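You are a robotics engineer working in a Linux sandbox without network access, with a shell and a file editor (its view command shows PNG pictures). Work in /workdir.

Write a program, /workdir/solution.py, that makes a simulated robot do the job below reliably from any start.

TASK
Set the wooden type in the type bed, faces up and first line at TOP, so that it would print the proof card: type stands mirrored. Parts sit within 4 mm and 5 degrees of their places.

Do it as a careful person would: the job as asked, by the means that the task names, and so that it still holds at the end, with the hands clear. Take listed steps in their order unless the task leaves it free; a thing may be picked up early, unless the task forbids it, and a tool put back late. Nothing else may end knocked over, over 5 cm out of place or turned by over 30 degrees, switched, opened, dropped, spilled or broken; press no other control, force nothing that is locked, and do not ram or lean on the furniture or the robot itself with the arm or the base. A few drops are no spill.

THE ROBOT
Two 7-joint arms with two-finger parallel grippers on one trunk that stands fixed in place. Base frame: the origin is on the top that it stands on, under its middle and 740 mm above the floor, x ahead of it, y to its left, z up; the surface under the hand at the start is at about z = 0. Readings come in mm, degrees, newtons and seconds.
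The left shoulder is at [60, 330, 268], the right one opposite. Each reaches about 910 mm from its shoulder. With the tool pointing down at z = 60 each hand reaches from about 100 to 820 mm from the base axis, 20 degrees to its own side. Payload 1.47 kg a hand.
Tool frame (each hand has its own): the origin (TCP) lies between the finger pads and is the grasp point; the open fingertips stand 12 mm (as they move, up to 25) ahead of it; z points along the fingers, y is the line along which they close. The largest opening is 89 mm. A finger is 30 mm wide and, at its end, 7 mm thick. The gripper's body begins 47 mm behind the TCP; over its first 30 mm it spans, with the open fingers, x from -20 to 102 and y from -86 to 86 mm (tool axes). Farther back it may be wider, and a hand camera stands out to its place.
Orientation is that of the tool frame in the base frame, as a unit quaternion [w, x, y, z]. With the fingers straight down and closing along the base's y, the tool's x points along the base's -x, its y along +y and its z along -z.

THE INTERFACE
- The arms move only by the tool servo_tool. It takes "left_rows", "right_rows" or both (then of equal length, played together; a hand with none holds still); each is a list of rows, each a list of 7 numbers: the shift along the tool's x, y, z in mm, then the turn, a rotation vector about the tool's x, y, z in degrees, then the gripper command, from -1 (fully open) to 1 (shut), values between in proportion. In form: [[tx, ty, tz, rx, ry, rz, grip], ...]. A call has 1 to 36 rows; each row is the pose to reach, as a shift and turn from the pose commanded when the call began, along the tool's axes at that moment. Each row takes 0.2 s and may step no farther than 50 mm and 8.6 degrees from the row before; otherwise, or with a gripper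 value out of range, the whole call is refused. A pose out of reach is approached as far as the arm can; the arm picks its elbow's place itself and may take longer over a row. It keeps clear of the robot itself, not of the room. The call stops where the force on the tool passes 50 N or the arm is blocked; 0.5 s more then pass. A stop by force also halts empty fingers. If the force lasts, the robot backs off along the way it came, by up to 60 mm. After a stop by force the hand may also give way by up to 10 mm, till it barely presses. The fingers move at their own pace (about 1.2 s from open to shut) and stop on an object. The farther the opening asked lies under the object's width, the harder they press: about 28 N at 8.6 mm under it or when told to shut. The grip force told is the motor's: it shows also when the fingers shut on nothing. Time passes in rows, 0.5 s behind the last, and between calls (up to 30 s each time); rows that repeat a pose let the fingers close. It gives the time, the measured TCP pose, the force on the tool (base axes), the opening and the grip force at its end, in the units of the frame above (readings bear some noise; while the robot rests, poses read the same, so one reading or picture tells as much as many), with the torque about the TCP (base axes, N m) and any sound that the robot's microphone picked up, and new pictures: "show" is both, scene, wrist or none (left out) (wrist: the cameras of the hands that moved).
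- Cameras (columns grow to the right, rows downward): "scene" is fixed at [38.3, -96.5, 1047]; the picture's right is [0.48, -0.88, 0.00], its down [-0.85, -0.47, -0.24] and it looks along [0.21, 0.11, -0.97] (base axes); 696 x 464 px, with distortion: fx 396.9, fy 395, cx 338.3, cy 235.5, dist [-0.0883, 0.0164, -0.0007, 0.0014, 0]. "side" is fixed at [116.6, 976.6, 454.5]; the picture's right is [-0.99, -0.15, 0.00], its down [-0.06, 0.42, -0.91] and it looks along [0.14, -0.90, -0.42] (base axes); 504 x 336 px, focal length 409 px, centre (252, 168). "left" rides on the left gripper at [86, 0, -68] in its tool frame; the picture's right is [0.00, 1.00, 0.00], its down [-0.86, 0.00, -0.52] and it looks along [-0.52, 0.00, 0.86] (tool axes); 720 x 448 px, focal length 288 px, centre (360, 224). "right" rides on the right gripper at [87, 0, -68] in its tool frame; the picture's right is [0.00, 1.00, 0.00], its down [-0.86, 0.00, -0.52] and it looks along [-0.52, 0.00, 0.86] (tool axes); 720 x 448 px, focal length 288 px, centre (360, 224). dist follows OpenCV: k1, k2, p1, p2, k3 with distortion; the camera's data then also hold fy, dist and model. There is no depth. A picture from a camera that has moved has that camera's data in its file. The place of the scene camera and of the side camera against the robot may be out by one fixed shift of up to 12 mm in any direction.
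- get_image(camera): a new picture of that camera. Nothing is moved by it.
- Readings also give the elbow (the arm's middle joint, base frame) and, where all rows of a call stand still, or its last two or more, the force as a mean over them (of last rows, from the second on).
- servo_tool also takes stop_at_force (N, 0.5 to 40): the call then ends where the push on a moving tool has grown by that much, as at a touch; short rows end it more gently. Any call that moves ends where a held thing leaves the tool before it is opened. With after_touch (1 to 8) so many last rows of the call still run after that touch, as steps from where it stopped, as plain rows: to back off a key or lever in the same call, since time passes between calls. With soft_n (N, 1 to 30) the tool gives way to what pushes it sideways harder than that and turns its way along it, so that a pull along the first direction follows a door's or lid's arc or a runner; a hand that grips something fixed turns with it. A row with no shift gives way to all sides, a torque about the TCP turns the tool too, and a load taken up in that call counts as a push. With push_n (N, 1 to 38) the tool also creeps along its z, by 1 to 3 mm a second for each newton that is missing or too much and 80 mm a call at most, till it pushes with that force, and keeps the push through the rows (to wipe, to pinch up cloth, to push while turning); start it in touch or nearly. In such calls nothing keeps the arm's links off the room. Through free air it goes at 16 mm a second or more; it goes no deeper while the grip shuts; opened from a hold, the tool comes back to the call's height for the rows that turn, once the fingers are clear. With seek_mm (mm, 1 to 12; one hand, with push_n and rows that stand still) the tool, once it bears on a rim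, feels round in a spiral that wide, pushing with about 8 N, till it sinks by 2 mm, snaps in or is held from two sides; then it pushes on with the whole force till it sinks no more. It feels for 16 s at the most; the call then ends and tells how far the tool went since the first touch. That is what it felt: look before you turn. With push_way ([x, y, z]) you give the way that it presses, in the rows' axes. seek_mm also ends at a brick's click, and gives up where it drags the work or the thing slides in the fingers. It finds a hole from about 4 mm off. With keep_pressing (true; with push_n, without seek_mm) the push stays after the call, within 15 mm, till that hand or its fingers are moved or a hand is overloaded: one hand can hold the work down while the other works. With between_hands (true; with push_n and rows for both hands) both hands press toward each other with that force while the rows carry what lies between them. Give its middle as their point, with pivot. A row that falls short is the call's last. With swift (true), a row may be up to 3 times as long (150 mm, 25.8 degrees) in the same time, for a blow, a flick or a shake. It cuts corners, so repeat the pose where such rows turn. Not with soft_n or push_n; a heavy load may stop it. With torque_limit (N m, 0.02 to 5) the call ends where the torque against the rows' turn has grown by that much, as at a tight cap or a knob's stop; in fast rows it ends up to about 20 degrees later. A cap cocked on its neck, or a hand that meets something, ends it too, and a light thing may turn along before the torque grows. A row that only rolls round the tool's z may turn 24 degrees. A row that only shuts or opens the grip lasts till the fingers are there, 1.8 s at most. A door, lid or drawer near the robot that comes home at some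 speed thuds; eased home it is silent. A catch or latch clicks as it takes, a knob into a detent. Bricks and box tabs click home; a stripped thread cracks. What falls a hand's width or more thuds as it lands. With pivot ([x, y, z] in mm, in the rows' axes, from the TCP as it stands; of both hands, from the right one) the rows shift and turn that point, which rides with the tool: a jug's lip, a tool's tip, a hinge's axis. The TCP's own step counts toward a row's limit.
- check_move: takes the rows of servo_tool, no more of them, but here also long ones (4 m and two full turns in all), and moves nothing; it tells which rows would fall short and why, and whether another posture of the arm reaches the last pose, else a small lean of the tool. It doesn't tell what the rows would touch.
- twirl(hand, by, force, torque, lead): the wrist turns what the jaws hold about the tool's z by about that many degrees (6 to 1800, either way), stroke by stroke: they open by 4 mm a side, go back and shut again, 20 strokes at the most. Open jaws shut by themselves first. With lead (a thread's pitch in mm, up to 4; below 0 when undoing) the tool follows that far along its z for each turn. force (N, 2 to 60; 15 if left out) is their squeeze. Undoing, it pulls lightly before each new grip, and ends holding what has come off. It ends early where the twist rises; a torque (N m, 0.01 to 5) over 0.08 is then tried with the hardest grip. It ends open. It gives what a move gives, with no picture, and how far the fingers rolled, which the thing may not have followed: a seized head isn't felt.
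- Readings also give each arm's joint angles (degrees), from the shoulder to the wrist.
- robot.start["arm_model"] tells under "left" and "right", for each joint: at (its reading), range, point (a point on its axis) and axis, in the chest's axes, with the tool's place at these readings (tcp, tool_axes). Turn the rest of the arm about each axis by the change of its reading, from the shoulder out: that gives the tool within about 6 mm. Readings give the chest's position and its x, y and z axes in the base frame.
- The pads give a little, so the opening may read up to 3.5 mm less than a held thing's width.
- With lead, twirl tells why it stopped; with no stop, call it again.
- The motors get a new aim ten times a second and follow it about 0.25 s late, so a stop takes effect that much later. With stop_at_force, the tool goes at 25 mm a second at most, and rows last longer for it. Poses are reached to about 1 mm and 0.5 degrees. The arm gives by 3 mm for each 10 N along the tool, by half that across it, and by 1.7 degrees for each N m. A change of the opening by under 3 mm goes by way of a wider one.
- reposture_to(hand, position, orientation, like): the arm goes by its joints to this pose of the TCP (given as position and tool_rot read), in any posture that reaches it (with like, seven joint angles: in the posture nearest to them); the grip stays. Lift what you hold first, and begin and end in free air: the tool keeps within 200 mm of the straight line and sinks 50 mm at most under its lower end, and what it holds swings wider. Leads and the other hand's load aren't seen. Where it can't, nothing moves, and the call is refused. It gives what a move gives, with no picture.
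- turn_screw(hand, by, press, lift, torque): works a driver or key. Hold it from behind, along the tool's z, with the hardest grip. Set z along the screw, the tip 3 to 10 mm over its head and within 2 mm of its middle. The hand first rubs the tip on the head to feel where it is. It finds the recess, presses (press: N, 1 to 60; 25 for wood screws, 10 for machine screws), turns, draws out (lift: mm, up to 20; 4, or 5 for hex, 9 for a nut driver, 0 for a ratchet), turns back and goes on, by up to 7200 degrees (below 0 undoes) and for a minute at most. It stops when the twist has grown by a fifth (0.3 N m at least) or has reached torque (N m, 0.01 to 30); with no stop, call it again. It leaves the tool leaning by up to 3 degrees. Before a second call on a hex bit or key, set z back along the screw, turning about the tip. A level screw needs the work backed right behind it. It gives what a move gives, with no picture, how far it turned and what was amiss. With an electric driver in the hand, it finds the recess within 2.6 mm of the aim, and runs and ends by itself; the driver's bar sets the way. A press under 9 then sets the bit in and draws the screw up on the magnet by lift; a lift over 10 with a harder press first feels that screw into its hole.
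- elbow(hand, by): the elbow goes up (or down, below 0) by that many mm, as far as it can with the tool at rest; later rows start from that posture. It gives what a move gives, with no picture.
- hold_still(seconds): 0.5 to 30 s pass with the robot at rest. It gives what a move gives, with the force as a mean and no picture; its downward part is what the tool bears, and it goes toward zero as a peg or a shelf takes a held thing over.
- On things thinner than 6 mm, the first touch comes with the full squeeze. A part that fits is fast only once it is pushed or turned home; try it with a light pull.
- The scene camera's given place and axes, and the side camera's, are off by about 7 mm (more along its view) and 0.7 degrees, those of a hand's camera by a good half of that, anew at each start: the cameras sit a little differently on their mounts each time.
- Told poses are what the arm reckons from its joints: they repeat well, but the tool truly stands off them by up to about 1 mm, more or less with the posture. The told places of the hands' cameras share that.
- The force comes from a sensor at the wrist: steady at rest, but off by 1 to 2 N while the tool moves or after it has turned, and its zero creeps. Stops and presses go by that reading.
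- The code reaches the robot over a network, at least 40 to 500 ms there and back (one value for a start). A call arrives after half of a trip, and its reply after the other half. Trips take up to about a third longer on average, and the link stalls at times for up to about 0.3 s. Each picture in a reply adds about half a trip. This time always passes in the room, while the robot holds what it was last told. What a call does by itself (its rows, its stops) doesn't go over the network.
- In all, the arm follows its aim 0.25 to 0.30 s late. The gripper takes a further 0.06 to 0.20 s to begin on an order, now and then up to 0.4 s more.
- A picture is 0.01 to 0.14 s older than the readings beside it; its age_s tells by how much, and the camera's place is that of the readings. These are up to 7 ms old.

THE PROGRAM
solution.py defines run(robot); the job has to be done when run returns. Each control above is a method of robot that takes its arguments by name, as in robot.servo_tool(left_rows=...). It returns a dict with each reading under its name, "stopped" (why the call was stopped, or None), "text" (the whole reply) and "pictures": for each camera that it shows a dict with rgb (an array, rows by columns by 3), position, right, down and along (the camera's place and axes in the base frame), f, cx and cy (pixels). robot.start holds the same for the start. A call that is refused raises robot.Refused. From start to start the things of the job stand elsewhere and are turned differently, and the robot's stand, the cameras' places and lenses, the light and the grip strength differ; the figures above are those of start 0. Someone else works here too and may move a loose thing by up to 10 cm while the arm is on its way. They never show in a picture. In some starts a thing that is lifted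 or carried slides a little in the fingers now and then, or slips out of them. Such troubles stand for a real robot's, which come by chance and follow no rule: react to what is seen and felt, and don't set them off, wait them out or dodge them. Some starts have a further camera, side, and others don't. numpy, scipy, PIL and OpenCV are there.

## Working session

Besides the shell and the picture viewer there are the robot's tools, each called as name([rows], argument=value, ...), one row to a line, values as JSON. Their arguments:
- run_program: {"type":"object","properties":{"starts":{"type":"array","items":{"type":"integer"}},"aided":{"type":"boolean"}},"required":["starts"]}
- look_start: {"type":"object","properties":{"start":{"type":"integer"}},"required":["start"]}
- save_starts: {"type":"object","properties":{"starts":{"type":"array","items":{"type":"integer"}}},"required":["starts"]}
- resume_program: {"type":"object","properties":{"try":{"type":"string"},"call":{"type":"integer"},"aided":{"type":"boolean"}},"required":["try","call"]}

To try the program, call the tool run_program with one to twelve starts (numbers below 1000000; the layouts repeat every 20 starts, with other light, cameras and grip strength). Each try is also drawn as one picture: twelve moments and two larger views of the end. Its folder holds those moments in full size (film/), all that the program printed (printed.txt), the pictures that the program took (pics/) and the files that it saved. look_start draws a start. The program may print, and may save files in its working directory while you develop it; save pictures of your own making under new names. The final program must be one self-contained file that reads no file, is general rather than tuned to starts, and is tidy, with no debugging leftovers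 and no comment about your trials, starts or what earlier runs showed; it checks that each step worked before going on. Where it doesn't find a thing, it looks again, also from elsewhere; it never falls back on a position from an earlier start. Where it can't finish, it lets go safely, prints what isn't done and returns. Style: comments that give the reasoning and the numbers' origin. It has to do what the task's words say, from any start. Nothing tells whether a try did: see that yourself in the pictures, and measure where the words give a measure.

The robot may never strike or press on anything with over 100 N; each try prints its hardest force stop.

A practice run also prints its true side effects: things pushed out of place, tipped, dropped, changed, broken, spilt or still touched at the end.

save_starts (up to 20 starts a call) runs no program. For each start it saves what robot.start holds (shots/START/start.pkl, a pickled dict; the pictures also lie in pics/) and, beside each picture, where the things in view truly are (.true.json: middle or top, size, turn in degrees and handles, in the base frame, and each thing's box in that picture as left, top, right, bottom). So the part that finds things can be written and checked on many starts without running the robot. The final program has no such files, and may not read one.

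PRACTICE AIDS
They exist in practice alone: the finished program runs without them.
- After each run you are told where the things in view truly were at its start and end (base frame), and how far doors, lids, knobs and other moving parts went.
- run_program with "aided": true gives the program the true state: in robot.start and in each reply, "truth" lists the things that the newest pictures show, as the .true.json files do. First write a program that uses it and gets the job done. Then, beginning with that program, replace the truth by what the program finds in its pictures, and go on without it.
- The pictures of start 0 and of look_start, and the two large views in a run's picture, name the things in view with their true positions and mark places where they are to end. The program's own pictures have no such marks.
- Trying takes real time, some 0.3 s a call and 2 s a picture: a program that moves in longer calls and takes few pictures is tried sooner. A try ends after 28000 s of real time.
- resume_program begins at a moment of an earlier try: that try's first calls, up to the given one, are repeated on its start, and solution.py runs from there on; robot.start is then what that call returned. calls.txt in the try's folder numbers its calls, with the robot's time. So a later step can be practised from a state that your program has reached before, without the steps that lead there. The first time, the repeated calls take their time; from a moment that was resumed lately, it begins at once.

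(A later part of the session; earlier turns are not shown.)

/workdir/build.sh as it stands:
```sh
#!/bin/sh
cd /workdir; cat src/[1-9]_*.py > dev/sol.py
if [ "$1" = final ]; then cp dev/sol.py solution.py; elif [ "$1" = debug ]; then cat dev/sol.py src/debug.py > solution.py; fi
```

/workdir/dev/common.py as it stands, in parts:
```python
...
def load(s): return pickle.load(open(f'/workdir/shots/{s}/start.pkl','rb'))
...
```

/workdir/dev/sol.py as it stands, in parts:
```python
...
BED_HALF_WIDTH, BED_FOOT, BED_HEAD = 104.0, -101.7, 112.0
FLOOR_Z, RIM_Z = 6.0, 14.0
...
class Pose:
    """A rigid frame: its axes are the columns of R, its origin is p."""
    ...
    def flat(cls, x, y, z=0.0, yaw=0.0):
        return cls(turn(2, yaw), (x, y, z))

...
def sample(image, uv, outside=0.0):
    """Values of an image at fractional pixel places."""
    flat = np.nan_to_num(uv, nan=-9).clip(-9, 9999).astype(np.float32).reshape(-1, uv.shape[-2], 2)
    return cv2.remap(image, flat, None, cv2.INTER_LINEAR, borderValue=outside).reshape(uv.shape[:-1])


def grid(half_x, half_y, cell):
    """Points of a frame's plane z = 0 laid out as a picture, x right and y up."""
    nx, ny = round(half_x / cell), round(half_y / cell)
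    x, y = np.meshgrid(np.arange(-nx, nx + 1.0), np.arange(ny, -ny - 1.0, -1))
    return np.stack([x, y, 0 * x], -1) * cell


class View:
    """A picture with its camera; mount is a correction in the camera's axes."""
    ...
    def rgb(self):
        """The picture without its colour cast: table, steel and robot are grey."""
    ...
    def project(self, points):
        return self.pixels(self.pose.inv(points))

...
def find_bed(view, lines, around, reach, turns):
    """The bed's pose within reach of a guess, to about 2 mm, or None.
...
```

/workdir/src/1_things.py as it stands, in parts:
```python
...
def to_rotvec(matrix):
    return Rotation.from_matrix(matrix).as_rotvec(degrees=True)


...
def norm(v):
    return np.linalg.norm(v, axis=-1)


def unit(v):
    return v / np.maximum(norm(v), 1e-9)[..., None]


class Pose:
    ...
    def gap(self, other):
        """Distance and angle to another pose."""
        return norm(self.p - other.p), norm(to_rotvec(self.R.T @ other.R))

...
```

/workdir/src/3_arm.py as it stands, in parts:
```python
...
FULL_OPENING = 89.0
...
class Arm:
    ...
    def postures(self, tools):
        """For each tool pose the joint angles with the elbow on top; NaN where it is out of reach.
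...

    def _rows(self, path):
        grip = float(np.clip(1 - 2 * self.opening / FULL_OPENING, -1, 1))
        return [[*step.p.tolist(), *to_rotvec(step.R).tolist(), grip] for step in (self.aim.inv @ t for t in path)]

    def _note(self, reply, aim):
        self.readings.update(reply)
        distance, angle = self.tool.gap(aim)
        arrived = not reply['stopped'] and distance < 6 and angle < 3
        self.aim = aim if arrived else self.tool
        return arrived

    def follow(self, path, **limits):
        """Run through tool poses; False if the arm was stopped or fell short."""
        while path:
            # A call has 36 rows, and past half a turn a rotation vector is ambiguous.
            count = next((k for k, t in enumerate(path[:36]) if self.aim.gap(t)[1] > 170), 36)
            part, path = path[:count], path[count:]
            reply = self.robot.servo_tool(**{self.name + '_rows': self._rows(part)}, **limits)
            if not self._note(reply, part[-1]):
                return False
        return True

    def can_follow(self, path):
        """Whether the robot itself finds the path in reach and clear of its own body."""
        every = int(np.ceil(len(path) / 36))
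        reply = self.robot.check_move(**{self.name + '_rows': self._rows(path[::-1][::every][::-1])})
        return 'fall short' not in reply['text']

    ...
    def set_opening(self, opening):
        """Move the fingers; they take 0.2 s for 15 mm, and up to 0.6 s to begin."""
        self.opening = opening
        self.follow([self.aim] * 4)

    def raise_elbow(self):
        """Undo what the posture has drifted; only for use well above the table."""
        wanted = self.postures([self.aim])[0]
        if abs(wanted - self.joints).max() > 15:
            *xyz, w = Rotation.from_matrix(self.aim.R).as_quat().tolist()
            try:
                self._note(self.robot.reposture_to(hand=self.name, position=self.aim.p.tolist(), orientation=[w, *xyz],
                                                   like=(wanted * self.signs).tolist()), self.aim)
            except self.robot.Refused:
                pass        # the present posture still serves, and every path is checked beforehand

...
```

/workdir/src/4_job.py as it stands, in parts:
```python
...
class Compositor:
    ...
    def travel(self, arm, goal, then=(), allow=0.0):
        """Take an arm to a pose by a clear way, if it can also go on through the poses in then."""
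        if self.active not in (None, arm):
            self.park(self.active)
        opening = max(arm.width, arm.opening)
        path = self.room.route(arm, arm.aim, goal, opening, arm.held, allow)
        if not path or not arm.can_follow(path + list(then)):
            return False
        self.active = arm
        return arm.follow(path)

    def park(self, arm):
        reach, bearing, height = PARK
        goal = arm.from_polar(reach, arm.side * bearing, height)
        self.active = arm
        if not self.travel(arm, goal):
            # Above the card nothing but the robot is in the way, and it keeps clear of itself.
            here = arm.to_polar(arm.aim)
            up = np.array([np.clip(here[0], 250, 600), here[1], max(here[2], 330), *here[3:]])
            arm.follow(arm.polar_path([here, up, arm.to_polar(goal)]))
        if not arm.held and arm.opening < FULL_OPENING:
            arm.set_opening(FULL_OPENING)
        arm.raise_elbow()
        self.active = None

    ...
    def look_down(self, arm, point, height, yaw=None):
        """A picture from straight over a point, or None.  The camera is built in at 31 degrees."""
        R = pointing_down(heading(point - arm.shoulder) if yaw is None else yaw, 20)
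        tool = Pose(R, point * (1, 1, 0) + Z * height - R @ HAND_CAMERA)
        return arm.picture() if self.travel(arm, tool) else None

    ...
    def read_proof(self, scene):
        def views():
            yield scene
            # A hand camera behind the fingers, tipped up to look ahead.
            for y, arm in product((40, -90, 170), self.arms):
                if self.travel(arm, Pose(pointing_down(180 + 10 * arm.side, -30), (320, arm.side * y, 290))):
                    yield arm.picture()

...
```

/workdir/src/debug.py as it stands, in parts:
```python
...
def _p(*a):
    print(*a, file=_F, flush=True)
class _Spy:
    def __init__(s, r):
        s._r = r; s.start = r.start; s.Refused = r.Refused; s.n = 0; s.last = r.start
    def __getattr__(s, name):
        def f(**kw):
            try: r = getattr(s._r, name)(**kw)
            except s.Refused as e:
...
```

```bash
cd /workdir && sed -n 330,612p src/4_job.py; cat dev/t2.py dev/common.py
```

```text
            if len(self.missing()) < count:
                return True
            for view in self.sweep(arm, stations):
                self.room.observe(view)
                if len(self.missing()) < count:
                    return True
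        return False

    # ---- the state of the forme

    def offset(self, block, place):
        """A block's shift from a place in the bed's axes, and its turn from upright."""
        local = self.room.bed.inv @ block.pose
        angle = place.pose.gap(local)[1]
        if block.sort in 'HI':      # these are the same upside down
            angle = min(angle, place.pose.gap(local @ Pose.flat(0, 0, yaw=180))[1])
        return local.p - place.pose.p, angle

    def block_at(self, place):
        """The block that stands in the slot about at a place; the next one will push it up."""
        for block in self.room.blocks:
            shift, angle = self.offset(block, place)
            if block.sort == place.sort and angle < 5 and (abs(shift) < (8, 3, 3)).all():
                return block
        return None

    def line_state(self, places):
        """A line's set blocks, its places that can be filled next, and the ends of the gap in it."""
        half = slot_length(self.lines[places[0].line]) / 2
        done, ready, gap = [], [], [-half, half]
        for end, push in enumerate((-1, 1)):
            for place in [p for p in places[::-push] if p.push == push]:
                block = self.block_at(place)
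                if not block:
                    ready.append(place)
                    break
                done.append(block)
                gap[end] = self.room.bed.inv(block.pose.p)[0] - push * block.half[0]
        if not ready:
            last = next(place for place in places if not place.push)
            block = self.block_at(last)
            done, ready = (done + [block], []) if block else (done, [last])
        return done, ready, gap

    def state(self):
        """The blocks that are still loose, and the places that can be filled next."""
        states = [self.line_state(places) for places in self.places]
        done = [block for state in states for block in state[0]]
        return [block for block in self.room.blocks if block not in done], [p for state in states for p in state[1]]

    # ---- choosing

    def grip_slack(self, grip):
        if any(arm is grip.arm and max(tool.gap(grip.tool)) < 6 for arm, tool in self.failed):
            return -99.0
        way_down = [grip.hover, grip.tool.shifted(Z * HOVER / 3), grip.tool]
        return self.room.slack(grip.arm, way_down, grip.opening, ignore=grip.block)

    def setting_grips(self, arm, block, place):
        """Grips from which a block can go straight into its place."""
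        # The fingers are wider than some blocks, and mustn't stand out over the neighbour.
        beside = self.places[place.line][0 if place.push < 0 else -1] is not place
        shift = max(FINGER_HALF_WIDTH + 2.5 - block.half[0], 0) * place.push * beside
        grips = []
        for (tip, play), flip in product(((TIP_HEIGHT, 6), (TIP_HEIGHT, 3.5), (RIM_Z + 1.5, 5)), (1, -1)):
            grip = Grip(arm, block, 1, flip, 0, tip, shift * flip, play)
            grip.place = place
            home = self.room.bed @ place.pose @ grip.held.pose.inv
            twists = arm.postures([grip.tool, home])[:, 6]
            # Tilting the block into the slot takes a few more degrees of the wrist.
            if abs(twists[1]) < 156 and not np.isnan(twists[0]):
                grips.append(((tip, -play, abs(twists[0] - twists[1])), grip))
        return [grip for _, grip in sorted(grips, key=lambda g: g[0])]

    def fetching_grips(self, arm, block):
        """Grips to move a block as it lies, the least leaning first."""
        level = [axis for axis in (1, 0, 2) if abs(block.pose.R[2, axis]) < 0.6]
        top = abs(block.pose.R[2]).argmax()
        for pitch, (tip, play), axis, flip in product((0, 12, -12, 22, -22, 30, -30, 38, -38, -46),
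                                                      ((6, 6), (6, 3.5), (RIM_Z + 1.5, 5)), level, (1, -1)):
            if tip + FINGER_HALF_WIDTH * abs(np.sin(np.radians(pitch))) < 17:
                grip = Grip(arm, block, axis, flip, pitch, tip, -pitch / 8, play)
                grip.up = np.eye(3)[top] * np.sign(block.pose.R[2, top])
                yield grip

    def choose(self):
        """The next grip: one that sets a block if there is one, else one that brings a block into the open."""
        loose, ready = self.state()
        wanted = [place.sort for place in ready]

        def effort(pair):
            arm, block = pair
            reach = norm((block.pose.p - arm.shoulder)[:2])
            return norm(block.pose.p - arm.aim.p) + 600 * (arm is not self.active) + 15 * max(reach - 520, 0)

        pairs = sorted(product(self.arms, loose), key=effort)
        # Brushing a loose neighbour by a hair does no harm, if there is no better way.
        for allow in (0.0, -2.0, -4.0):
            for far in (False, True):
                near = [(a, b) for a, b in pairs if (norm((b.pose.p - a.shoulder)[:2]) > 620) == far]
                for (arm, block), place in product(near, ready):
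                    if block.sort == place.sort and block.face_up:
                        for grip in self.setting_grips(arm, block, place):
                            if self.grip_slack(grip) > allow:
                                return grip, allow
                for arm, block in near:
                    if block.sort in wanted:
                        for grip in self.fetching_grips(arm, block):
                            if self.grip_slack(grip) > allow and self.free_spot(arm, grip.hover, grip.held, grip.up):
                                return grip, allow
        return None, 0.0

    def free_spot(self, arm, start, held, up):
        """A tool pose that stands the held block on open table near the bed, with its side up on top."""
        room = self.room
        spots = room.bed(grid(300, 240, 20)).reshape(-1, 3)
        reach = norm((spots - arm.shoulder)[:, :2])
        # Room for open fingers all round, and for the whole hand beside the card and the robot.
        room_there = np.min([box_distance(*bed_box(room.bed), spots) - 50, card_distance(room.card, spots) - 110,
                             -room.card.inv(spots)[:, 1], 320 - norm(spots - room.bed.p), norm(spots) - 210,
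                             reach - 250, 520 - reach]
                            + [norm((spots - other.shoulder)[:, :2]) - 200 for other in self.arms]
                            + [norm((spots - block.pose.p)[:, :2]) - 75 for block in room.blocks], axis=0)
        rising = start.R @ held.pose.R @ up
        level = from_rotvec(unit(np.cross(rising, Z)) * np.degrees(np.arccos(min(rising[2], 1)))) @ start.R
        middle, half = held.box
        cost = norm(spots - start.p) - 4 * room_there.clip(max=15) - 30 * room_there.clip(max=0)
        for spot in spots[[k for k in cost.argsort()[:40:4] if room_there[k] > -20]]:
            for twist in (0, 40, -40, 80, -80, 120, -120, 180):
                R = turn(2, heading(spot - arm.shoulder) - heading(start.p - arm.shoulder) + twist) @ level
                tool = Pose(R, spot + Z * (half @ abs(up)) - R @ middle.p)
                if room.slack(arm, [tool.shifted(Z * HOVER), tool], 2 * half @ abs(middle.R[1]) + 12) > 0:
                    return tool
        return None

    # ---- handling

    def take(self, grip):
        """Grip a block from the hover over it and lift it; False if it isn't then in the fingers."""
        arm = grip.arm
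        if abs(arm.opening - grip.opening) > 1:
            arm.set_opening(grip.opening)
        if arm.go(grip.tool.shifted(Z * 24)) and arm.go(grip.tool, mm=5, stop_at_force=7):
            arm.set_opening(0)
            if abs(arm.width - grip.width) < 4:
                self.room.blocks.remove(grip.block)
                # Closing centres the block between the pads and squares it to them.
                off = (arm.tool.inv @ grip.block.pose).p - grip.held.pose.p
                arm.held = Block(grip.block.sort, grip.held.pose.shifted(off * (1, 0, 1)))
                arm.go(grip.hover, mm=15)
                return self.still_held(arm)
            arm.set_opening(grip.opening)
        arm.go(arm.aim.shifted(Z * (grip.hover.p[2] - arm.aim.p[2])))
        return False

    def still_held(self, arm):
        middle, half = arm.held.box
        if arm.width < 2 * half @ abs(middle.R[1]) - 5:
            print(f'The {arm.held.sort} slipped out of the fingers.')
            arm.held = None
        return arm.held is not None

    def release(self, arm, play):
        """Open, note where the block was left, and rise."""
        block = Block(arm.held.sort, arm.tool @ arm.held.pose, grain=1.0)
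        arm.set_opening(arm.width + 2 * play)
        arm.held = None
        self.room.blocks.append(block)
        arm.go(arm.aim.shifted(Z * HOVER), mm=12)
        return block

    def put_down(self, arm, up):
        """Stand the held block on open table."""
        tool = self.free_spot(arm, arm.aim, arm.held, up)
        if not tool or not self.travel(arm, tool.shifted(Z * HOVER), [tool]):
            if self.still_held(arm):
                raise Unfinished('there is no way to a free spot on the table')
            return
        arm.go(tool.shifted(Z * 26))
        arm.go(tool.shifted(Z * 4), mm=5, stop_at_force=5) and arm.go(tool.shifted(Z * -2), mm=1, stop_at_force=4)
        self.release(arm, 6)

    def insertion(self, place, x, wall):
        """A block's poses in the bed's frame for putting it in at x, first against one wall (1 or -1).

        At 8 degrees the other lower edge is 5 mm higher, so it clears its rim
        while the leading edge, 2 mm inside its own, dips 2.5 mm into the slot.
        """
        def leading_edge(y, z, tilt):
            return (Pose(turn(0, -wall * tilt), (x, LINE_Y[place.line] + wall * (SLOT_WIDTH / 2 + y), z))
                    @ Pose(p=(0, -wall * DEPTH / 2, BODY / 2)))

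        # 1 mm past the wall makes sure of touching it, with about 3 N.
        return [leading_edge(-2.2, FLOOR_Z + BODY + RELIEF + 2, 8), leading_edge(-2.2, RIM_Z + 2, 8),
                leading_edge(-2.2, RIM_Z - 2.5, 8), leading_edge(1, RIM_Z - 2.5, 8), leading_edge(1, RIM_Z - 3.5, 0),
                leading_edge((DEPTH - SLOT_WIDTH) / 2, FLOOR_Z + 2, 0)]

    def set_block(self, arm, place):
        """Carry the held block to its place and put it in; True if it went home."""
        room = self.room
        for attempt in range(4):
            gap = self.line_state(self.places[place.line])[2]
            over = room.bed @ place.pose.shifted(Z * (CARRY_Z - FLOOR_Z) - X * 4 * place.push) @ arm.held.pose.inv
            if not self.travel(arm, over):
                if self.still_held(arm):
                    continue
                return False
            view = arm.picture()
            if not self.sight_held(arm, view):
                break
            bed = self.observe_bed(arm, view)
            gap = self.line_state(self.places[place.line])[2]
            spare = gap[1] - gap[0] - WIDTH[place.sort]
            x = np.mean(gap) + place.push * max(spare / 2 - 4, 0)
            ways = [[bed @ pose @ arm.held.pose.inv for pose in self.insertion(place, x, wall)] for wall in (-1, 1)]
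            home = bed @ place.pose.shifted(X * (0 if place.push else x - place.pose.p[0])) @ arm.held.pose.inv
            slacks = [room.slack(arm, [room.bed @ bed.inv @ t for t in way + [home]], arm.width) for way in ways]
            if max(slacks) < -0.8:
                break
            tilted, low, dipped, touching, upright, sunk = ways[attempt % 2 if min(slacks) > -0.8 else np.argmax(slacks)]
            path = between(arm.aim, tilted, 5, 3) + between(tilted, low, 3) + between(low, dipped, 1) + [dipped]
            if arm.follow(path, stop_at_force=5):
                path = (between(dipped, touching, 1.2) + [touching] + between(touching, upright, 2, 1.5)
                        + between(upright, sunk, 1.2) + [sunk])
                if arm.follow(path, stop_at_force=14) and arm.tool.p[2] < sunk.p[2] + 2:
                    if place.push:
                        arm.go(home.shifted(Z * 2 + bed.R @ X * 0.5 * place.push), mm=1.2, stop_at_force=6)
                    arm.go(arm.aim.shifted(Z * (home.p[2] - 0.8 - arm.aim.p[2])), mm=1, stop_at_force=5)
                    self.release(arm, 3.5)
                    self.observe_bed(arm, arm.picture())
                    return self.block_at(place) is not None
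            if not self.still_held(arm):
                return False
            arm.go(arm.aim.shifted(Z * (over.p[2] + 3 - arm.aim.p[2])), mm=8)
        if self.still_held(arm):
            self.put_down(arm, Z)
        return False

    def compose(self):
        fresh = []
        for _ in range(150):
            if not self.state()[1]:
                return
            grip, allow = self.choose()
            if not grip:
                if not (self.missing() and self.search()):
                    raise Unfinished("the blocks that are needed next can't be found or reached")
                continue
            arm = grip.arm
            distance, angle = arm.aim.gap(grip.hover)
            if grip.block in fresh and distance < 25 and angle < 15:
                fresh = []
                if not self.take(grip):
                    continue
                if grip.place:
                    self.set_block(arm, grip.place)
                else:
                    self.put_down(arm, grip.up)
                continue
            # Things may have been moved meanwhile, so a block is looked at right before it is taken.
            if self.active not in (None, arm):
                self.park(self.active)
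            if arm.opening > grip.opening + 1:
                arm.set_opening(grip.opening)
            arm.opening = grip.opening
            if self.travel(arm, grip.hover, [grip.tool], allow):
                fresh = self.room.observe(arm.picture())
                if grip.block in self.room.blocks:
                    self.room.blocks.remove(grip.block)
            else:
                self.failed.append((arm, grip.tool))
        raise Unfinished('too many steps went wrong')


def run(robot):
    job = Compositor(robot)
    try:
        job.survey()
        job.compose()
    except (Unfinished, robot.Refused) as why:
        print('Not finished:', why)
    if job.active:
        job.park(job.active)
# offline dry run of the planner on true layouts
from common import load,truth
from t1 import srt
import pickle,time,sys
from sol import *
np.set_printoptions(suppress=True,precision=0,linewidth=170)
beds=pickle.load(open('beds.pkl','rb'))
class Fake:
    class Refused(Exception):pass
def setup(s):
    d=load(s);T=truth(s);tc=[t for t in T if 'card' in t['name']][0]
    r=Fake();r.start=d;J=Compositor(r)
    J.room.card=Pose.flat(*tc['centre'][:2],0,tc['yaw'])@Pose(p=-81.5*Y)
    b=beds[s];J.room.bed=Pose.flat(b[0],b[1],0,b[3] if b[3]<0 else b[3]-180)
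    J.lines=('CRAFT','WITH*','HEART');J.places=[lay_out(i,t) for i,t in enumerate(J.lines)]
    J.room.blocks=[Block(srt(t),Pose.flat(*t['centre'][:2],BODY/2,t['yaw']),1) for t in T if 'block' in t['name']]
    for a in J.arms: park(a)
    return J
def put(a,t,w=49):
    a.aim=t;q=Rotation.from_matrix(t.R).as_quat();a.readings.update({a.name+'_position':t.p,a.name+'_tool_rot':[q[3],*q[:3]],a.name+'_width':w,a.name+'_joint angles':a.postures([t])[0]*a.signs})
def park(a): put(a,a.from_polar(PARK[0],a.side*PARK[1],PARK[2]))
def dry(J):
    out=[];ok=True
    while J.state()[1] and len(out)<45:
        g,al=J.choose()
        if not g: out.append('STUCK '+str([(b.sort,b.pose.p) for b in J.state()[0]]));return False,out
        a=g.arm
        if J.active not in (None,a): park(J.active)
        J.active=a
        r1=J.room.route(a,a.aim,g.hover,g.opening,None,al);J.room.blocks.remove(g.block)
        if g.place: t=J.room.bed@g.place.pose@g.held.pose.inv;h=t.shifted(Z*31)
        else: t=J.free_spot(a,g.hover,g.held,g.up);h=t.shifted(Z*HOVER)
        r2=J.room.route(a,g.hover,h,g.width,g.held)
        for r in (r1,r2):
            if r:
                for u,v in zip(r,r[1:]):
                    d,an=u.gap(v); assert d<49 and an<8.5,(d,an)
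        J.room.blocks.append(Block(g.block.sort,t@g.held.pose,1));put(a,h)
        out.append(a.name[0]+g.block.sort+('' if g.place else f'(fetch {np.degrees(np.arccos(min(1,-g.tool.R[2,2]))):.0f})')+(f'[{al}]' if al else '')+('' if r1 else '!R1')+('' if r2 else '!R2')+(f'^{max(t.p[2] for t in r2):.0f}' if r2 and max(t.p[2] for t in r2)>90 else '')+('~' if g.opening-g.width<11 else ''))
        ok&=bool(r1 and r2)
    return ok and len(out)<45,out
if __name__=='__main__':
  for s in range(20):
    t=time.time();ok,out=dry(setup(s));print(s,f'{time.time()-t:.0f}s',' '.join(out))
import numpy as np, cv2, pickle, json, glob
def load(s): return pickle.load(open(f'/workdir/shots/{s}/start.pkl','rb'))
def truth(s):
    T={}
    for f in sorted(glob.glob(f'/workdir/shots/{s}/pics/*.true.json')):
        for t in json.load(open(f))['things']:
            T[(t['name'],tuple(t['centre']))]=t
    return list(T.values())
def project(p,P):
    P=np.asarray(P,float)-np.asarray(p['position'])
    x=P@np.asarray(p['right']);y=P@np.asarray(p['down']);z=P@np.asarray(p['along'])
    x=x/z;y=y/z
    if 'dist' in p:
        k1,k2,p1,p2,k3=p['dist'];r2=x*x+y*y
        k=1+k1*r2+k2*r2**2+k3*r2**3
        x,y=x*k+2*p1*x*y+p2*(r2+2*x*x),y*k+p1*(r2+2*y*y)+2*p2*x*y
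    return np.stack([p['f']*x+p['cx'],p.get('fy',p['f'])*y+p['cy']],-1)
def ortho(p,c,half,z,res):
    n=int(2*half/res)
    g=(np.arange(n)-(n-1)/2)*res
    X=c[0]-g[:,None]+0*g[None,:];Y=c[1]-g[None,:]+0*g[:,None]
    uv=project(p,np.stack([X,Y,0*X+z],-1)).astype(np.float32)-0.5
    return cv2.remap(p['rgb'],uv[...,0],uv[...,1],cv2.INTER_CUBIC)
```

View /workdir/start0/pics/000_scene.png

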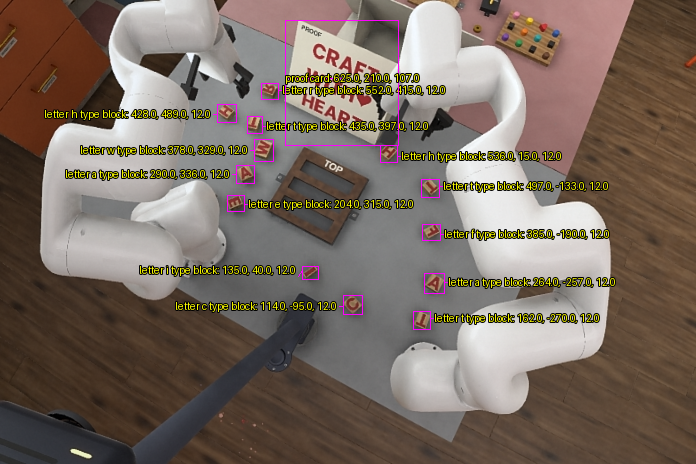

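```bash
cd /workdir && ./build.sh debug && python -c "import ast;ast.parse(open('solution.py').read())"
```

```text
(no output)
```

run_program(starts=[16], aided=true)

```text
start 16: the program ran to its end; ended at 87 s after 49 calls; force stops 0; side effects: none; picture: runs/006_start16/film.png
truly, at the start (base frame, mm): letter c type block middle [212.0, -273.0, 12.0], turned -56.0 degrees; letter r type block middle [167.0, 24.0, 12.0], turned 64.0 degrees; letter a type block middle [309.0, -334.0, 12.0], turned 147.0 degrees; letter f type block middle [539.0, -324.0, 12.0], turned -74.0 degrees; letter t type block middle [471.0, 91.0, 12.0], turned -128.0 degrees; letter w type block middle [477.0, 205.0, 12.0], turned -111.0 degrees; letter i type block middle [479.0, -101.0, 12.0], turned -75.0 degrees; letter t type block middle [460.0, -470.0, 12.0], turned -58.0 degrees; letter h type block middle [336.0, 316.0, 12.0], turned -84.0 degrees; heart type block middle [304.0, 147.0, 12.0], turned -133.0 degrees; letter h type block middle [410.0, -319.0, 12.0], turned -136.0 degrees; letter e type block middle [363.0, 158.0, 12.0], turned -171.0 degrees; letter a type block middle [427.0, 313.0, 12.0], turned -76.0 degrees; letter r type block middle [245.0, 214.0, 12.0], turned 162.0 degrees; letter t type block middle [367.0, -490.0, 12.0], turned -65.0 degrees; proof card middle [624.0, -56.0, 107.0], turned -89.0 degrees
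truly, at the end (base frame, mm): letter c type block middle [212.0, -273.0, 12.0], turned -56.0 degrees; letter r type block middle [167.0, 24.0, 12.0], turned 64.0 degrees; letter a type block middle [309.0, -334.0, 12.0], turned 147.0 degrees; letter f type block middle [539.0, -324.0, 12.0], turned -74.0 degrees; letter t type block middle [471.0, 91.0, 12.0], turned -128.0 degrees; letter w type block middle [477.0, 205.0, 12.0], turned -111.0 degrees; letter i type block middle [479.0, -101.0, 12.0], turned -75.0 degrees; letter t type block middle [460.0, -470.0, 12.0], turned -58.0 degrees; letter h type block middle [336.0, 316.0, 12.0], turned -84.0 degrees; heart type block middle [304.0, 147.0, 12.0], turned -133.0 degrees; letter h type block middle [410.0, -319.0, 12.0], turned -136.0 degrees; letter e type block middle [363.0, 158.0, 12.0], turned -171.0 degrees; letter a type block middle [427.0, 313.0, 12.0], turned -76.0 degrees; letter r type block middle [245.0, 214.0, 12.0], turned 162.0 degrees; letter t type block middle [367.0, -490.0, 12.0], turned -65.0 degrees
The proof reads: CRAFT / WITH(heart) / HEART
Not finished: the right hand's camera doesn't find the type bed
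real 92 s; BED (328.5, -70.8, -90.19)
```

```bash
cd /workdir && cut -c1-260 runs/006_start16/trace.txt
```

```text
   #1 servo r n=2 t=1.3 [384.3, -257.8, 303.1] F=[0.0, 0.1, 0.0] w=88.8/0.0 q=[73, -44, -43, 130, -29, 86, -138]  
   #2 CHECK right hand would fall short: row 13, 14, 15, 16, 17, 18, 19 (row 13: the arm would meet the robot's body; short by 12.0 mm and 139.0 degrees; another posture of the arm reaches the last pose)
   #3 servo r n=24 t=7.2 [276.4, -554.1, 304.5] F=[0.3, 0.1, -0.3] w=88.8/0.1 q=[8, -45, -38, 133, -26, 86, -32]  
   #4 servo r n=13 t=10.5 [122.8, -623.5, 290.5] F=[0.2, 0.1, 0.1] w=88.8/0.0 q=[-28, -46, -36, 137, -25, 84, 27]  
   #5 repos r n=0 t=12.4 [122.6, -623.5, 290.3] F=[0.1, -0.1, 0.2] w=88.8/0.1 q=[-76, -36, -2, 138, -1, 77, 1]  
park(right) = None [0.0s] 
   #6 servo l n=3 t=13.7 [434.4, 159.1, 292.7] F=[0.2, 0.1, 0.0] w=88.8/0.0 q=[39, -13, -13, 120, -3, 73, -153]  
   #7 CHECK left hand would fall short: row 13, 14, 15, 16, 17, 18, 19 (row 13: the arm would meet the robot's body; short by 15.0 mm and 142.0 degrees; another posture of the arm reaches the last pose)
   #8 servo l n=25 t=19.8 [312.4, 557.0, 304.6] F=[1.4, -0.1, -1.0] w=88.8/0.2 q=[-11, -31, -24, 130, -12, 78, -43]  
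   #9 servo l n=13 t=23.1 [121.7, 623.3, 290.1] F=[1.0, -0.3, -0.8] w=88.8/0.1 q=[-45, -40, -24, 138, -16, 80, 16]  
   #10 repos l n=0 t=24.6 [122.5, 623.3, 290.2] F=[1.1, -0.3, -0.8] w=88.8/0.0 q=[-76, -36, -2, 138, -1, 77, 1]  
park(left) = None [0.0s] 
   #11 pic scene
   #13 servo l n=8 t=28.1 [113.4, 476.4, 285.3] F=[1.1, -0.6, -0.8] w=88.8/0.0 q=[-71, -47, 1, 144, 0, 104, -1]  
   #14 pic left
   #16 servo l n=13 t=31.9 [384.2, 358.1, 285.5] F=[1.5, -0.7, -1.2] w=88.8/0.0 q=[-44, -15, 34, 119, 6, 94, -7]  
   #17 pic left
   #19 servo l n=12 t=35.5 [154.8, 194.3, 285.3] F=[1.3, -0.3, -1.2] w=88.8/0.1 q=[-1, -60, 35, 141, 18, 109, -37]  
   #20 pic left
   #22 servo l n=14 t=39.4 [330.3, -6.3, 155.6] F=[1.0, -0.4, -1.0] w=88.8/0.0 q=[-60, -26, 109, 115, 13, 72, -46]  
   #23 pic left
   #25 servo l n=23 t=45.3 [328.8, -137.6, 155.1] F=[1.0, -0.6, -0.7] w=88.8/0.2 q=[-50, -45, 95, 118, 67, 62, 90]  
   #26 servo l n=3 t=46.6 [327.9, -148.8, 155.9] F=[1.0, -0.6, -0.6] w=88.8/0.0 q=[-51, -46, 96, 118, 72, 62, 103]  
   #27 pic left
calibrate(left) = (0.99, 1.00) [0.2s] mount [-1.06  0.33  4.   -0.1   0.07  0.09] bed [328.5 -70.8   0. ]@-90.2
observe(view) = (H[337.  312.7  10.5]@95.3g1.7s0.98, R[243.7 209.8  10.5]@165.0g2.4s0.98, E[363.6 153.1  10.5]@-170.0g2.8s0.97, *[304.8 142.5  10.5]@-135.0g2.9s0.99) [0.2s] 
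observe(view) = (E[362.4 155.4  10.5]@-170.6g1.3s0.98, H[334.9 315.   10.5]@-85.3g1.2s0.99, *[302.5 144.4  10.5]@-133.6g1.7s0.98, R[242.5 211.9  10.5]@160.0g1.9s0.99, R[165.3  21.9  10.5]@65.0g3.0s0.98) [0.1s] 
observe(view) = (H[337.1 316.3  10.5]@-84.8g1.2s0.98) [0.0s] 
   #29 servo l n=36 t=55.3 [270.4, 604.1, 290.2] F=[0.8, -0.3, -0.6] w=88.8/0.0 q=[-81, -31, 22, 134, 14, 73, 14]  
   #30 servo l n=8 t=57.6 [121.8, 623.7, 289.7] F=[1.2, -0.2, -0.5] w=88.8/0.0 q=[-87, -36, 7, 138, 4, 77, -4]  
park(left) = None [0.1s] 
   #32 servo r n=8 t=60.1 [113.4, -476.1, 285.4] F=[-0.1, -0.1, 0.2] w=88.8/0.1 q=[-72, -48, 1, 144, 1, 104, -1]  
   #33 pic right
   #35 servo r n=13 t=64.0 [385.3, -358.0, 285.5] F=[-0.3, 0.0, 0.1] w=88.8/0.2 q=[-42, -15, 33, 119, 6, 94, -7]  
   #36 pic right
   #38 servo r n=12 t=67.6 [155.2, -194.0, 285.2] F=[-0.2, 0.2, 0.0] w=88.8/0.0 q=[-1, -60, 35, 141, 18, 109, -37]  
   #39 pic right
   #41 servo r n=13 t=71.4 [328.1, -144.7, 155.6] F=[-0.1, 0.0, 0.1] w=88.8/0.1 q=[-12, -20, 54, 141, 0, 64, -52]  
   #42 pic right
   #44 servo r n=23 t=77.2 [331.2, -7.1, 155.3] F=[-0.1, -0.3, 0.2] w=88.8/0.0 q=[-29, -34, 71, 141, 58, 54, 80]  
   #45 servo r n=3 t=78.5 [328.4, 5.4, 156.1] F=[0.0, 0.1, 0.0] w=88.8/0.2 q=[-30, -34, 72, 141, 63, 55, 91]  
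   #46 pic right
   #47 CHECK right hand would fall short: row 13, 14, 15, 16, 17, 18 (row 13: joint 7 at its end (1 is at the shoulder); short by 1.0 mm and 72.0 degrees; another posture of the arm reaches the last pose)
   #49 servo r n=34 t=86.7 [122.1, -623.4, 289.7] F=[0.1, 0.0, 0.2] w=88.8/0.0 q=[-65, -36, -10, 138, -6, 78, 6]  
park(right) = None [0.0s] 
```

View /workdir/runs/006_start16/film.png

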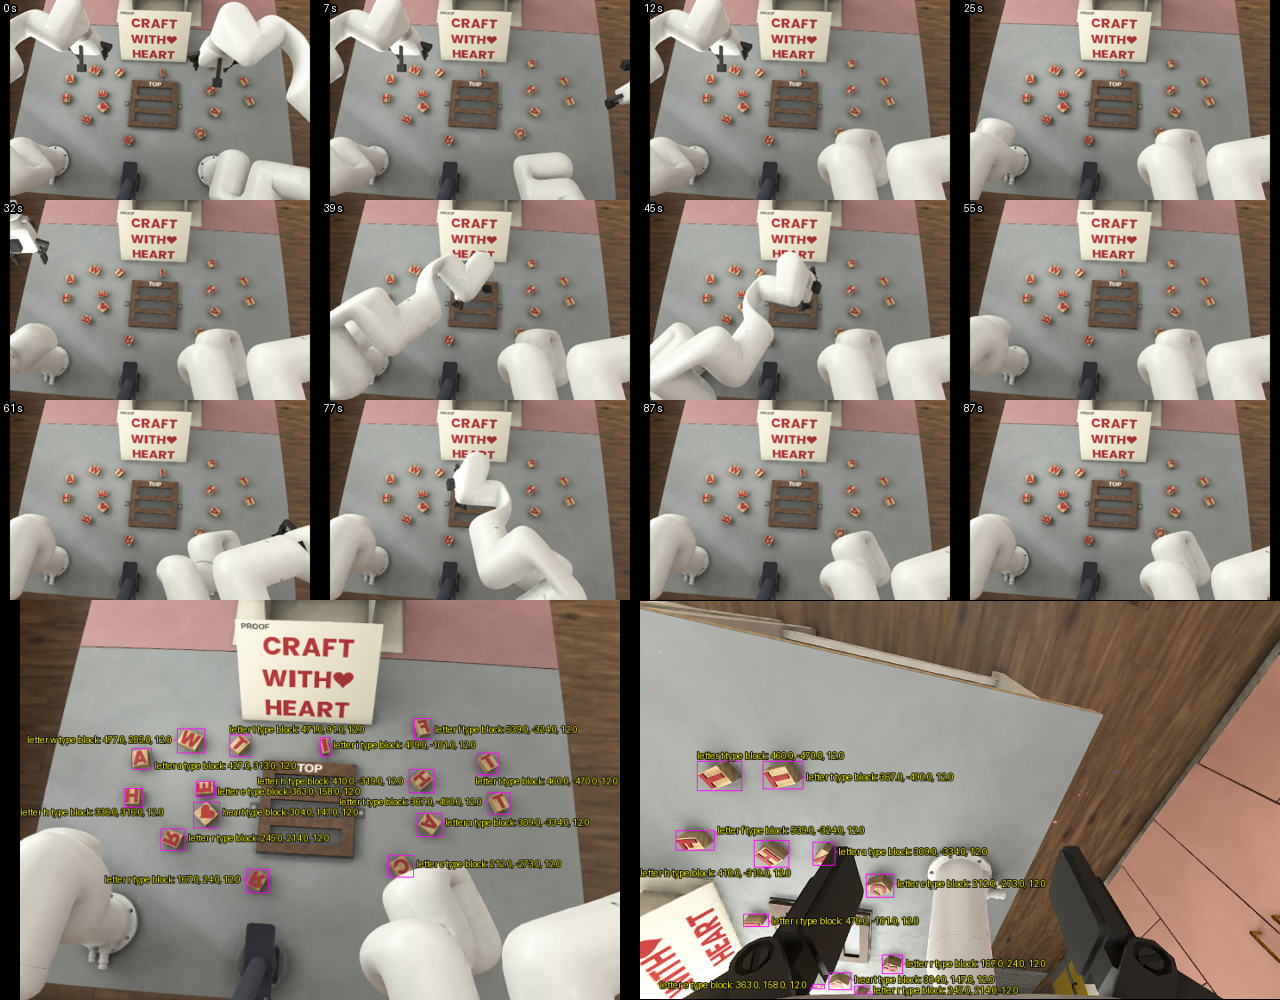

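```bash
cd /workdir/dev && cat > lg.py <<'E'
import pickle,glob,cv2,numpy as np
from sol import *
np.set_printoptions(suppress=True,precision=2,linewidth=190)
def log(run):
    f=glob.glob(f'/workdir/runs/{run}*/log.pkl'); assert len(f)==1,f
    return {e['n']:e for e in pickle.load(open(f[0],'rb'))}
def P(t): return t and Pose(*t)
def view(e):
    p=dict(e['pic']);p['rgb']=cv2.imdecode(p['png'],1)[...,::-1].copy()
    return View(p,P(e['mounts'].get(e['cam'])) or Pose())
def sheet(imgs,name='/workdir/out/s.png',cols=2,scale=1.0):
    imgs=[cv2.resize(np.ascontiguousarray(i),None,fx=scale,fy=scale,interpolation=cv2.INTER_AREA if scale<1 else cv2.INTER_CUBIC) for i in imgs]
    h=max(i.shape[0] for i in imgs);w=max(i.shape[1] for i in imgs);rows=-(-len(imgs)//cols)
    S=np.zeros((h*rows,w*cols,3),np.uint8)
    for k,i in enumerate(imgs): S[k//cols*h:k//cols*h+i.shape[0],k%cols*w:k%cols*w+i.shape[1]]=i
    cv2.imwrite(name,S[...,::-1])
if __name__=='__main__':
    import sys
    L=log(sys.argv[1]);ns=[int(a) for a in sys.argv[2:]]
    ims=[cv2.putText(view(L[n]).raw.copy(),f'#{n}',(5,20),0,0.7,(255,255,0),2) for n in ns]
    sheet(ims,cols=min(len(ns),2 if len(ns)<5 else 3),scale=1 if len(ns)<3 else 0.8 if len(ns)<5 else 0.6)
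E
python lg.py 006 23 27 42 46
python - <<'E'
from lg import *
L=log('006')
lines=('CRAFT','WITH*','HEART')
for n in (23,27,42,46):
    v=view(L[n]);bed=P(L[n]['bed'])
    r=find_bed(v,lines,bed,45,np.r_[-8:9:2,172:189:2]);print(n,bed.p,bed.yaw,r and (r.p,r.yaw))
    pose=Pose.flat(328.5,-71,0,-90)
    print([sample(v.rgb[..., 2], v.project(pose(grid(24, 5, 2) + (0, y, RIM_Z)))).mean() for y in (BED_HEAD - 15, BED_FOOT + 11)])
E
```

```text
23 [332.5 -80.    0. ] -87.99999999999999 (array([327.33, -75.18,   0.  ]), np.float64(-89.99999999999999))
[np.float32(59.43147), np.float32(47.156025)]
27 [332.5 -80.    0. ] -87.99999999999999 (array([329.57, -67.59,   0.  ]), np.float64(-89.99999999999999))
[np.float32(29.842781), np.float32(14.194308)]
42 [328.46 -70.79   0.  ] -90.19398697498004 (array([328.47, -68.29,   0.  ]), np.float64(-90.19398697498004))
[np.float32(53.72542), np.float32(24.548923)]
46 [328.46 -70.79   0.  ] -90.19398697498004 None
[np.float32(38.974804), np.float32(21.619577)]
```

View /workdir/out/s.png

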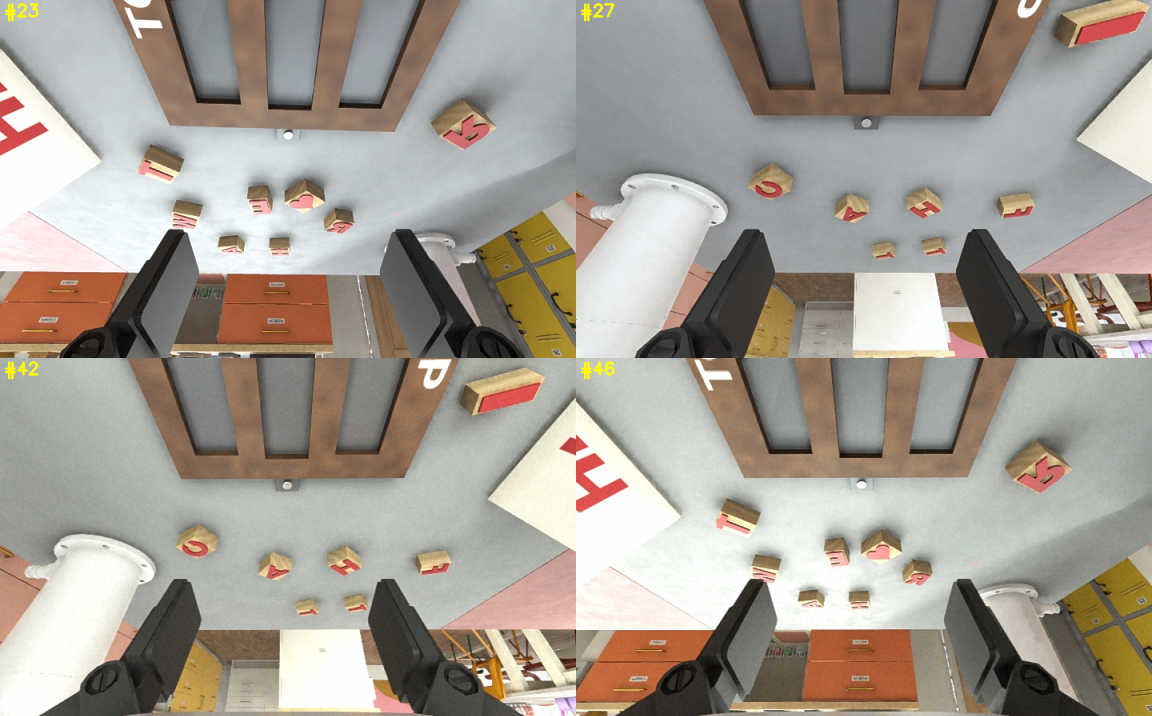

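```bash
cd /workdir && python - <<'E'
import re
def sub(f,a,b,n=1):
    s=open(f).read(); assert s.count(a)>=1,(f,a); open(f,'w').write(s.replace(a,b))
f='src/4_job.py'
sub(f,"if yaw is None else yaw, 20)","if yaw is None else yaw, -20)")
sub(f,"180 + 10 * arm.side, -30)","180 + 10 * arm.side, 30)")
sub(f,"""        self.active = arm
        return arm.follow(path)
""","""        self.active = arm
        if not arm.follow(path):
            return False
        arm.raise_elbow()
        return True
""")
sub(f,"""            arm.set_opening(FULL_OPENING)
        arm.raise_elbow()
""","""            arm.set_opening(FULL_OPENING)
        arm.straighten()
""")
f='src/3_arm.py'
sub(f,"""    def _rows(self, path):
        grip = float(np.clip(1 - 2 * self.opening / FULL_OPENING, -1, 1))
        return [[*step.p.tolist(), *to_rotvec(step.R).tolist(), grip] for step in (self.aim.inv @ t for t in path)]
""","""    def _rows(self, path):
        rows = [np.zeros(7)]
        for step in (self.aim.inv @ tool for tool in path):
            # Past half a turn the rotation vector has to go on growing, not jump to the other way round.
            short = to_rotvec(step.R)
            rotvec = min(short, short - 360 * unit(short), key=lambda v: norm(v - rows[-1][3:6]))
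            rows.append(np.r_[step.p, rotvec, np.clip(1 - 2 * self.opening / FULL_OPENING, -1, 1)])
        return np.array(rows[1:])
""")
sub(f,"""            # A call has 36 rows, and past half a turn a rotation vector is ambiguous.
            count = next((k for k, t in enumerate(path[:36]) if self.aim.gap(t)[1] > 170), 36)
            part, path = path[:count], path[count:]
            reply = self.robot.servo_tool(**{self.name + '_rows': self._rows(part)}, **limits)
            if not self._note(reply, part[-1]):
                return False
""","""            rows = self._rows(path[:36])
            # Far from the call's first pose a small turn changes the rotation vector by much.
            count = 1 + np.argmax(np.r_[norm(np.diff(rows[:, 3:6], axis=0)) > 8.5, True])
            reply = self.robot.servo_tool(**{self.name + '_rows': rows[:count].tolist()}, **limits)
            if not self._note(reply, path[count - 1]):
                return False
            path = path[count:]
""")
sub(f,"self._rows(path[::-1][::every][::-1])})","self._rows(path)[::-every][::-1].tolist()})")
sub(f,"""    def raise_elbow(self):
""","""    def raise_elbow(self):
        \"\"\"Bring the elbow back on top, as all plans assume; it sinks to one side as the arm swings round.\"\"\"
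        if abs(self.postures([self.aim])[0] - self.joints)[4:].max() > 14:
            self._note(self.robot.elbow(hand=self.name, by=100), self.aim)

    def straighten(self):
""")
sub('src/debug.py',"""            else:
                s.last = r
""","""            else:
                s.last = r
                if name == 'elbow': _p('   ELBOW', r['text'][:200])
""")
E
cat > dev/ed.py <<'E'
def sub(f,a,b):
    f='/workdir/src/'+{'1':'1_things.py','2':'2_vision.py','3':'3_arm.py','4':'4_job.py','5':'5_job.py','d':'debug.py'}.get(f,f)
    s=open(f).read(); assert s.count(a)==1,(f,s.count(a),a); open(f,'w').write(s.replace(a,b))
E
./build.sh debug
```

```text
(no output)
```

run_program(starts=[16], aided=true)

```text
start 16: the program ran to its end; ended at 1761 s after 1312 calls; force stops 0; side effects: none; picture: runs/007_start16/film.png
truly, at the start (base frame, mm): letter c type block middle [212.0, -273.0, 12.0], turned -56.0 degrees; letter r type block middle [167.0, 24.0, 12.0], turned 64.0 degrees; letter a type block middle [309.0, -334.0, 12.0], turned 147.0 degrees; letter f type block middle [539.0, -324.0, 12.0], turned -74.0 degrees; letter t type block middle [471.0, 91.0, 12.0], turned -128.0 degrees; letter w type block middle [477.0, 205.0, 12.0], turned -111.0 degrees; letter i type block middle [479.0, -101.0, 12.0], turned -75.0 degrees; letter t type block middle [460.0, -470.0, 12.0], turned -58.0 degrees; letter h type block middle [336.0, 316.0, 12.0], turned -84.0 degrees; heart type block middle [304.0, 147.0, 12.0], turned -133.0 degrees; letter h type block middle [410.0, -319.0, 12.0], turned -136.0 degrees; letter e type block middle [363.0, 158.0, 12.0], turned -171.0 degrees; letter a type block middle [427.0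, 313.0, 12.0], turned -76.0 degrees; letter r type block middle [245.0, 214.0, 12.0], turned 162.0 degrees; letter t type block middle [367.0, -490.0, 12.0], turned -65.0 degrees; proof card middle [624.0, -56.0, 107.0], turned -89.0 degrees
truly, at the end (base frame, mm): letter c type block middle [212.0, -273.0, 12.0], turned -56.0 degrees; letter r type block middle [167.0, 24.0, 12.0], turned 64.0 degrees; letter a type block middle [309.0, -334.0, 12.0], turned 147.0 degrees; letter f type block middle [389.0, -35.0, 18.0], turned -90.0 degrees; letter t type block middle [471.0, 91.0, 12.0], turned -128.0 degrees; letter w type block middle [477.0, 205.0, 12.0], turned -111.0 degrees; letter i type block middle [479.0, -101.0, 12.0], turned -75.0 degrees; letter t type block middle [389.0, -7.0, 18.0], turned -90.0 degrees; letter h type block middle [336.0, 316.0, 12.0], turned -84.0 degrees; heart type block middle [329.0, -8.0, 18.0], turned -90.0 degrees; letter h type block middle [269.0, -132.0, 18.0], turned -90.0 degrees; letter e type block middle [330.0, -250.0, 12.0], turned -122.0 degrees; letter a type block middle [427.0, 313.0, 12.0], turned -76.0 degrees; letter r type block middle [245.0, 214.0, 12.0], turned 162.0 degrees; letter t type block middle [328.0, 86.0, 12.0], turned -89.0 degrees
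The proof reads: CRAFT / WITH(heart) / HEART
The T slipped out of the fingers.
The T slipped out of the fingers.
Not finished: too many steps went wrong
real 2428 s; BED (329.0, -70.3, -89.85)
```

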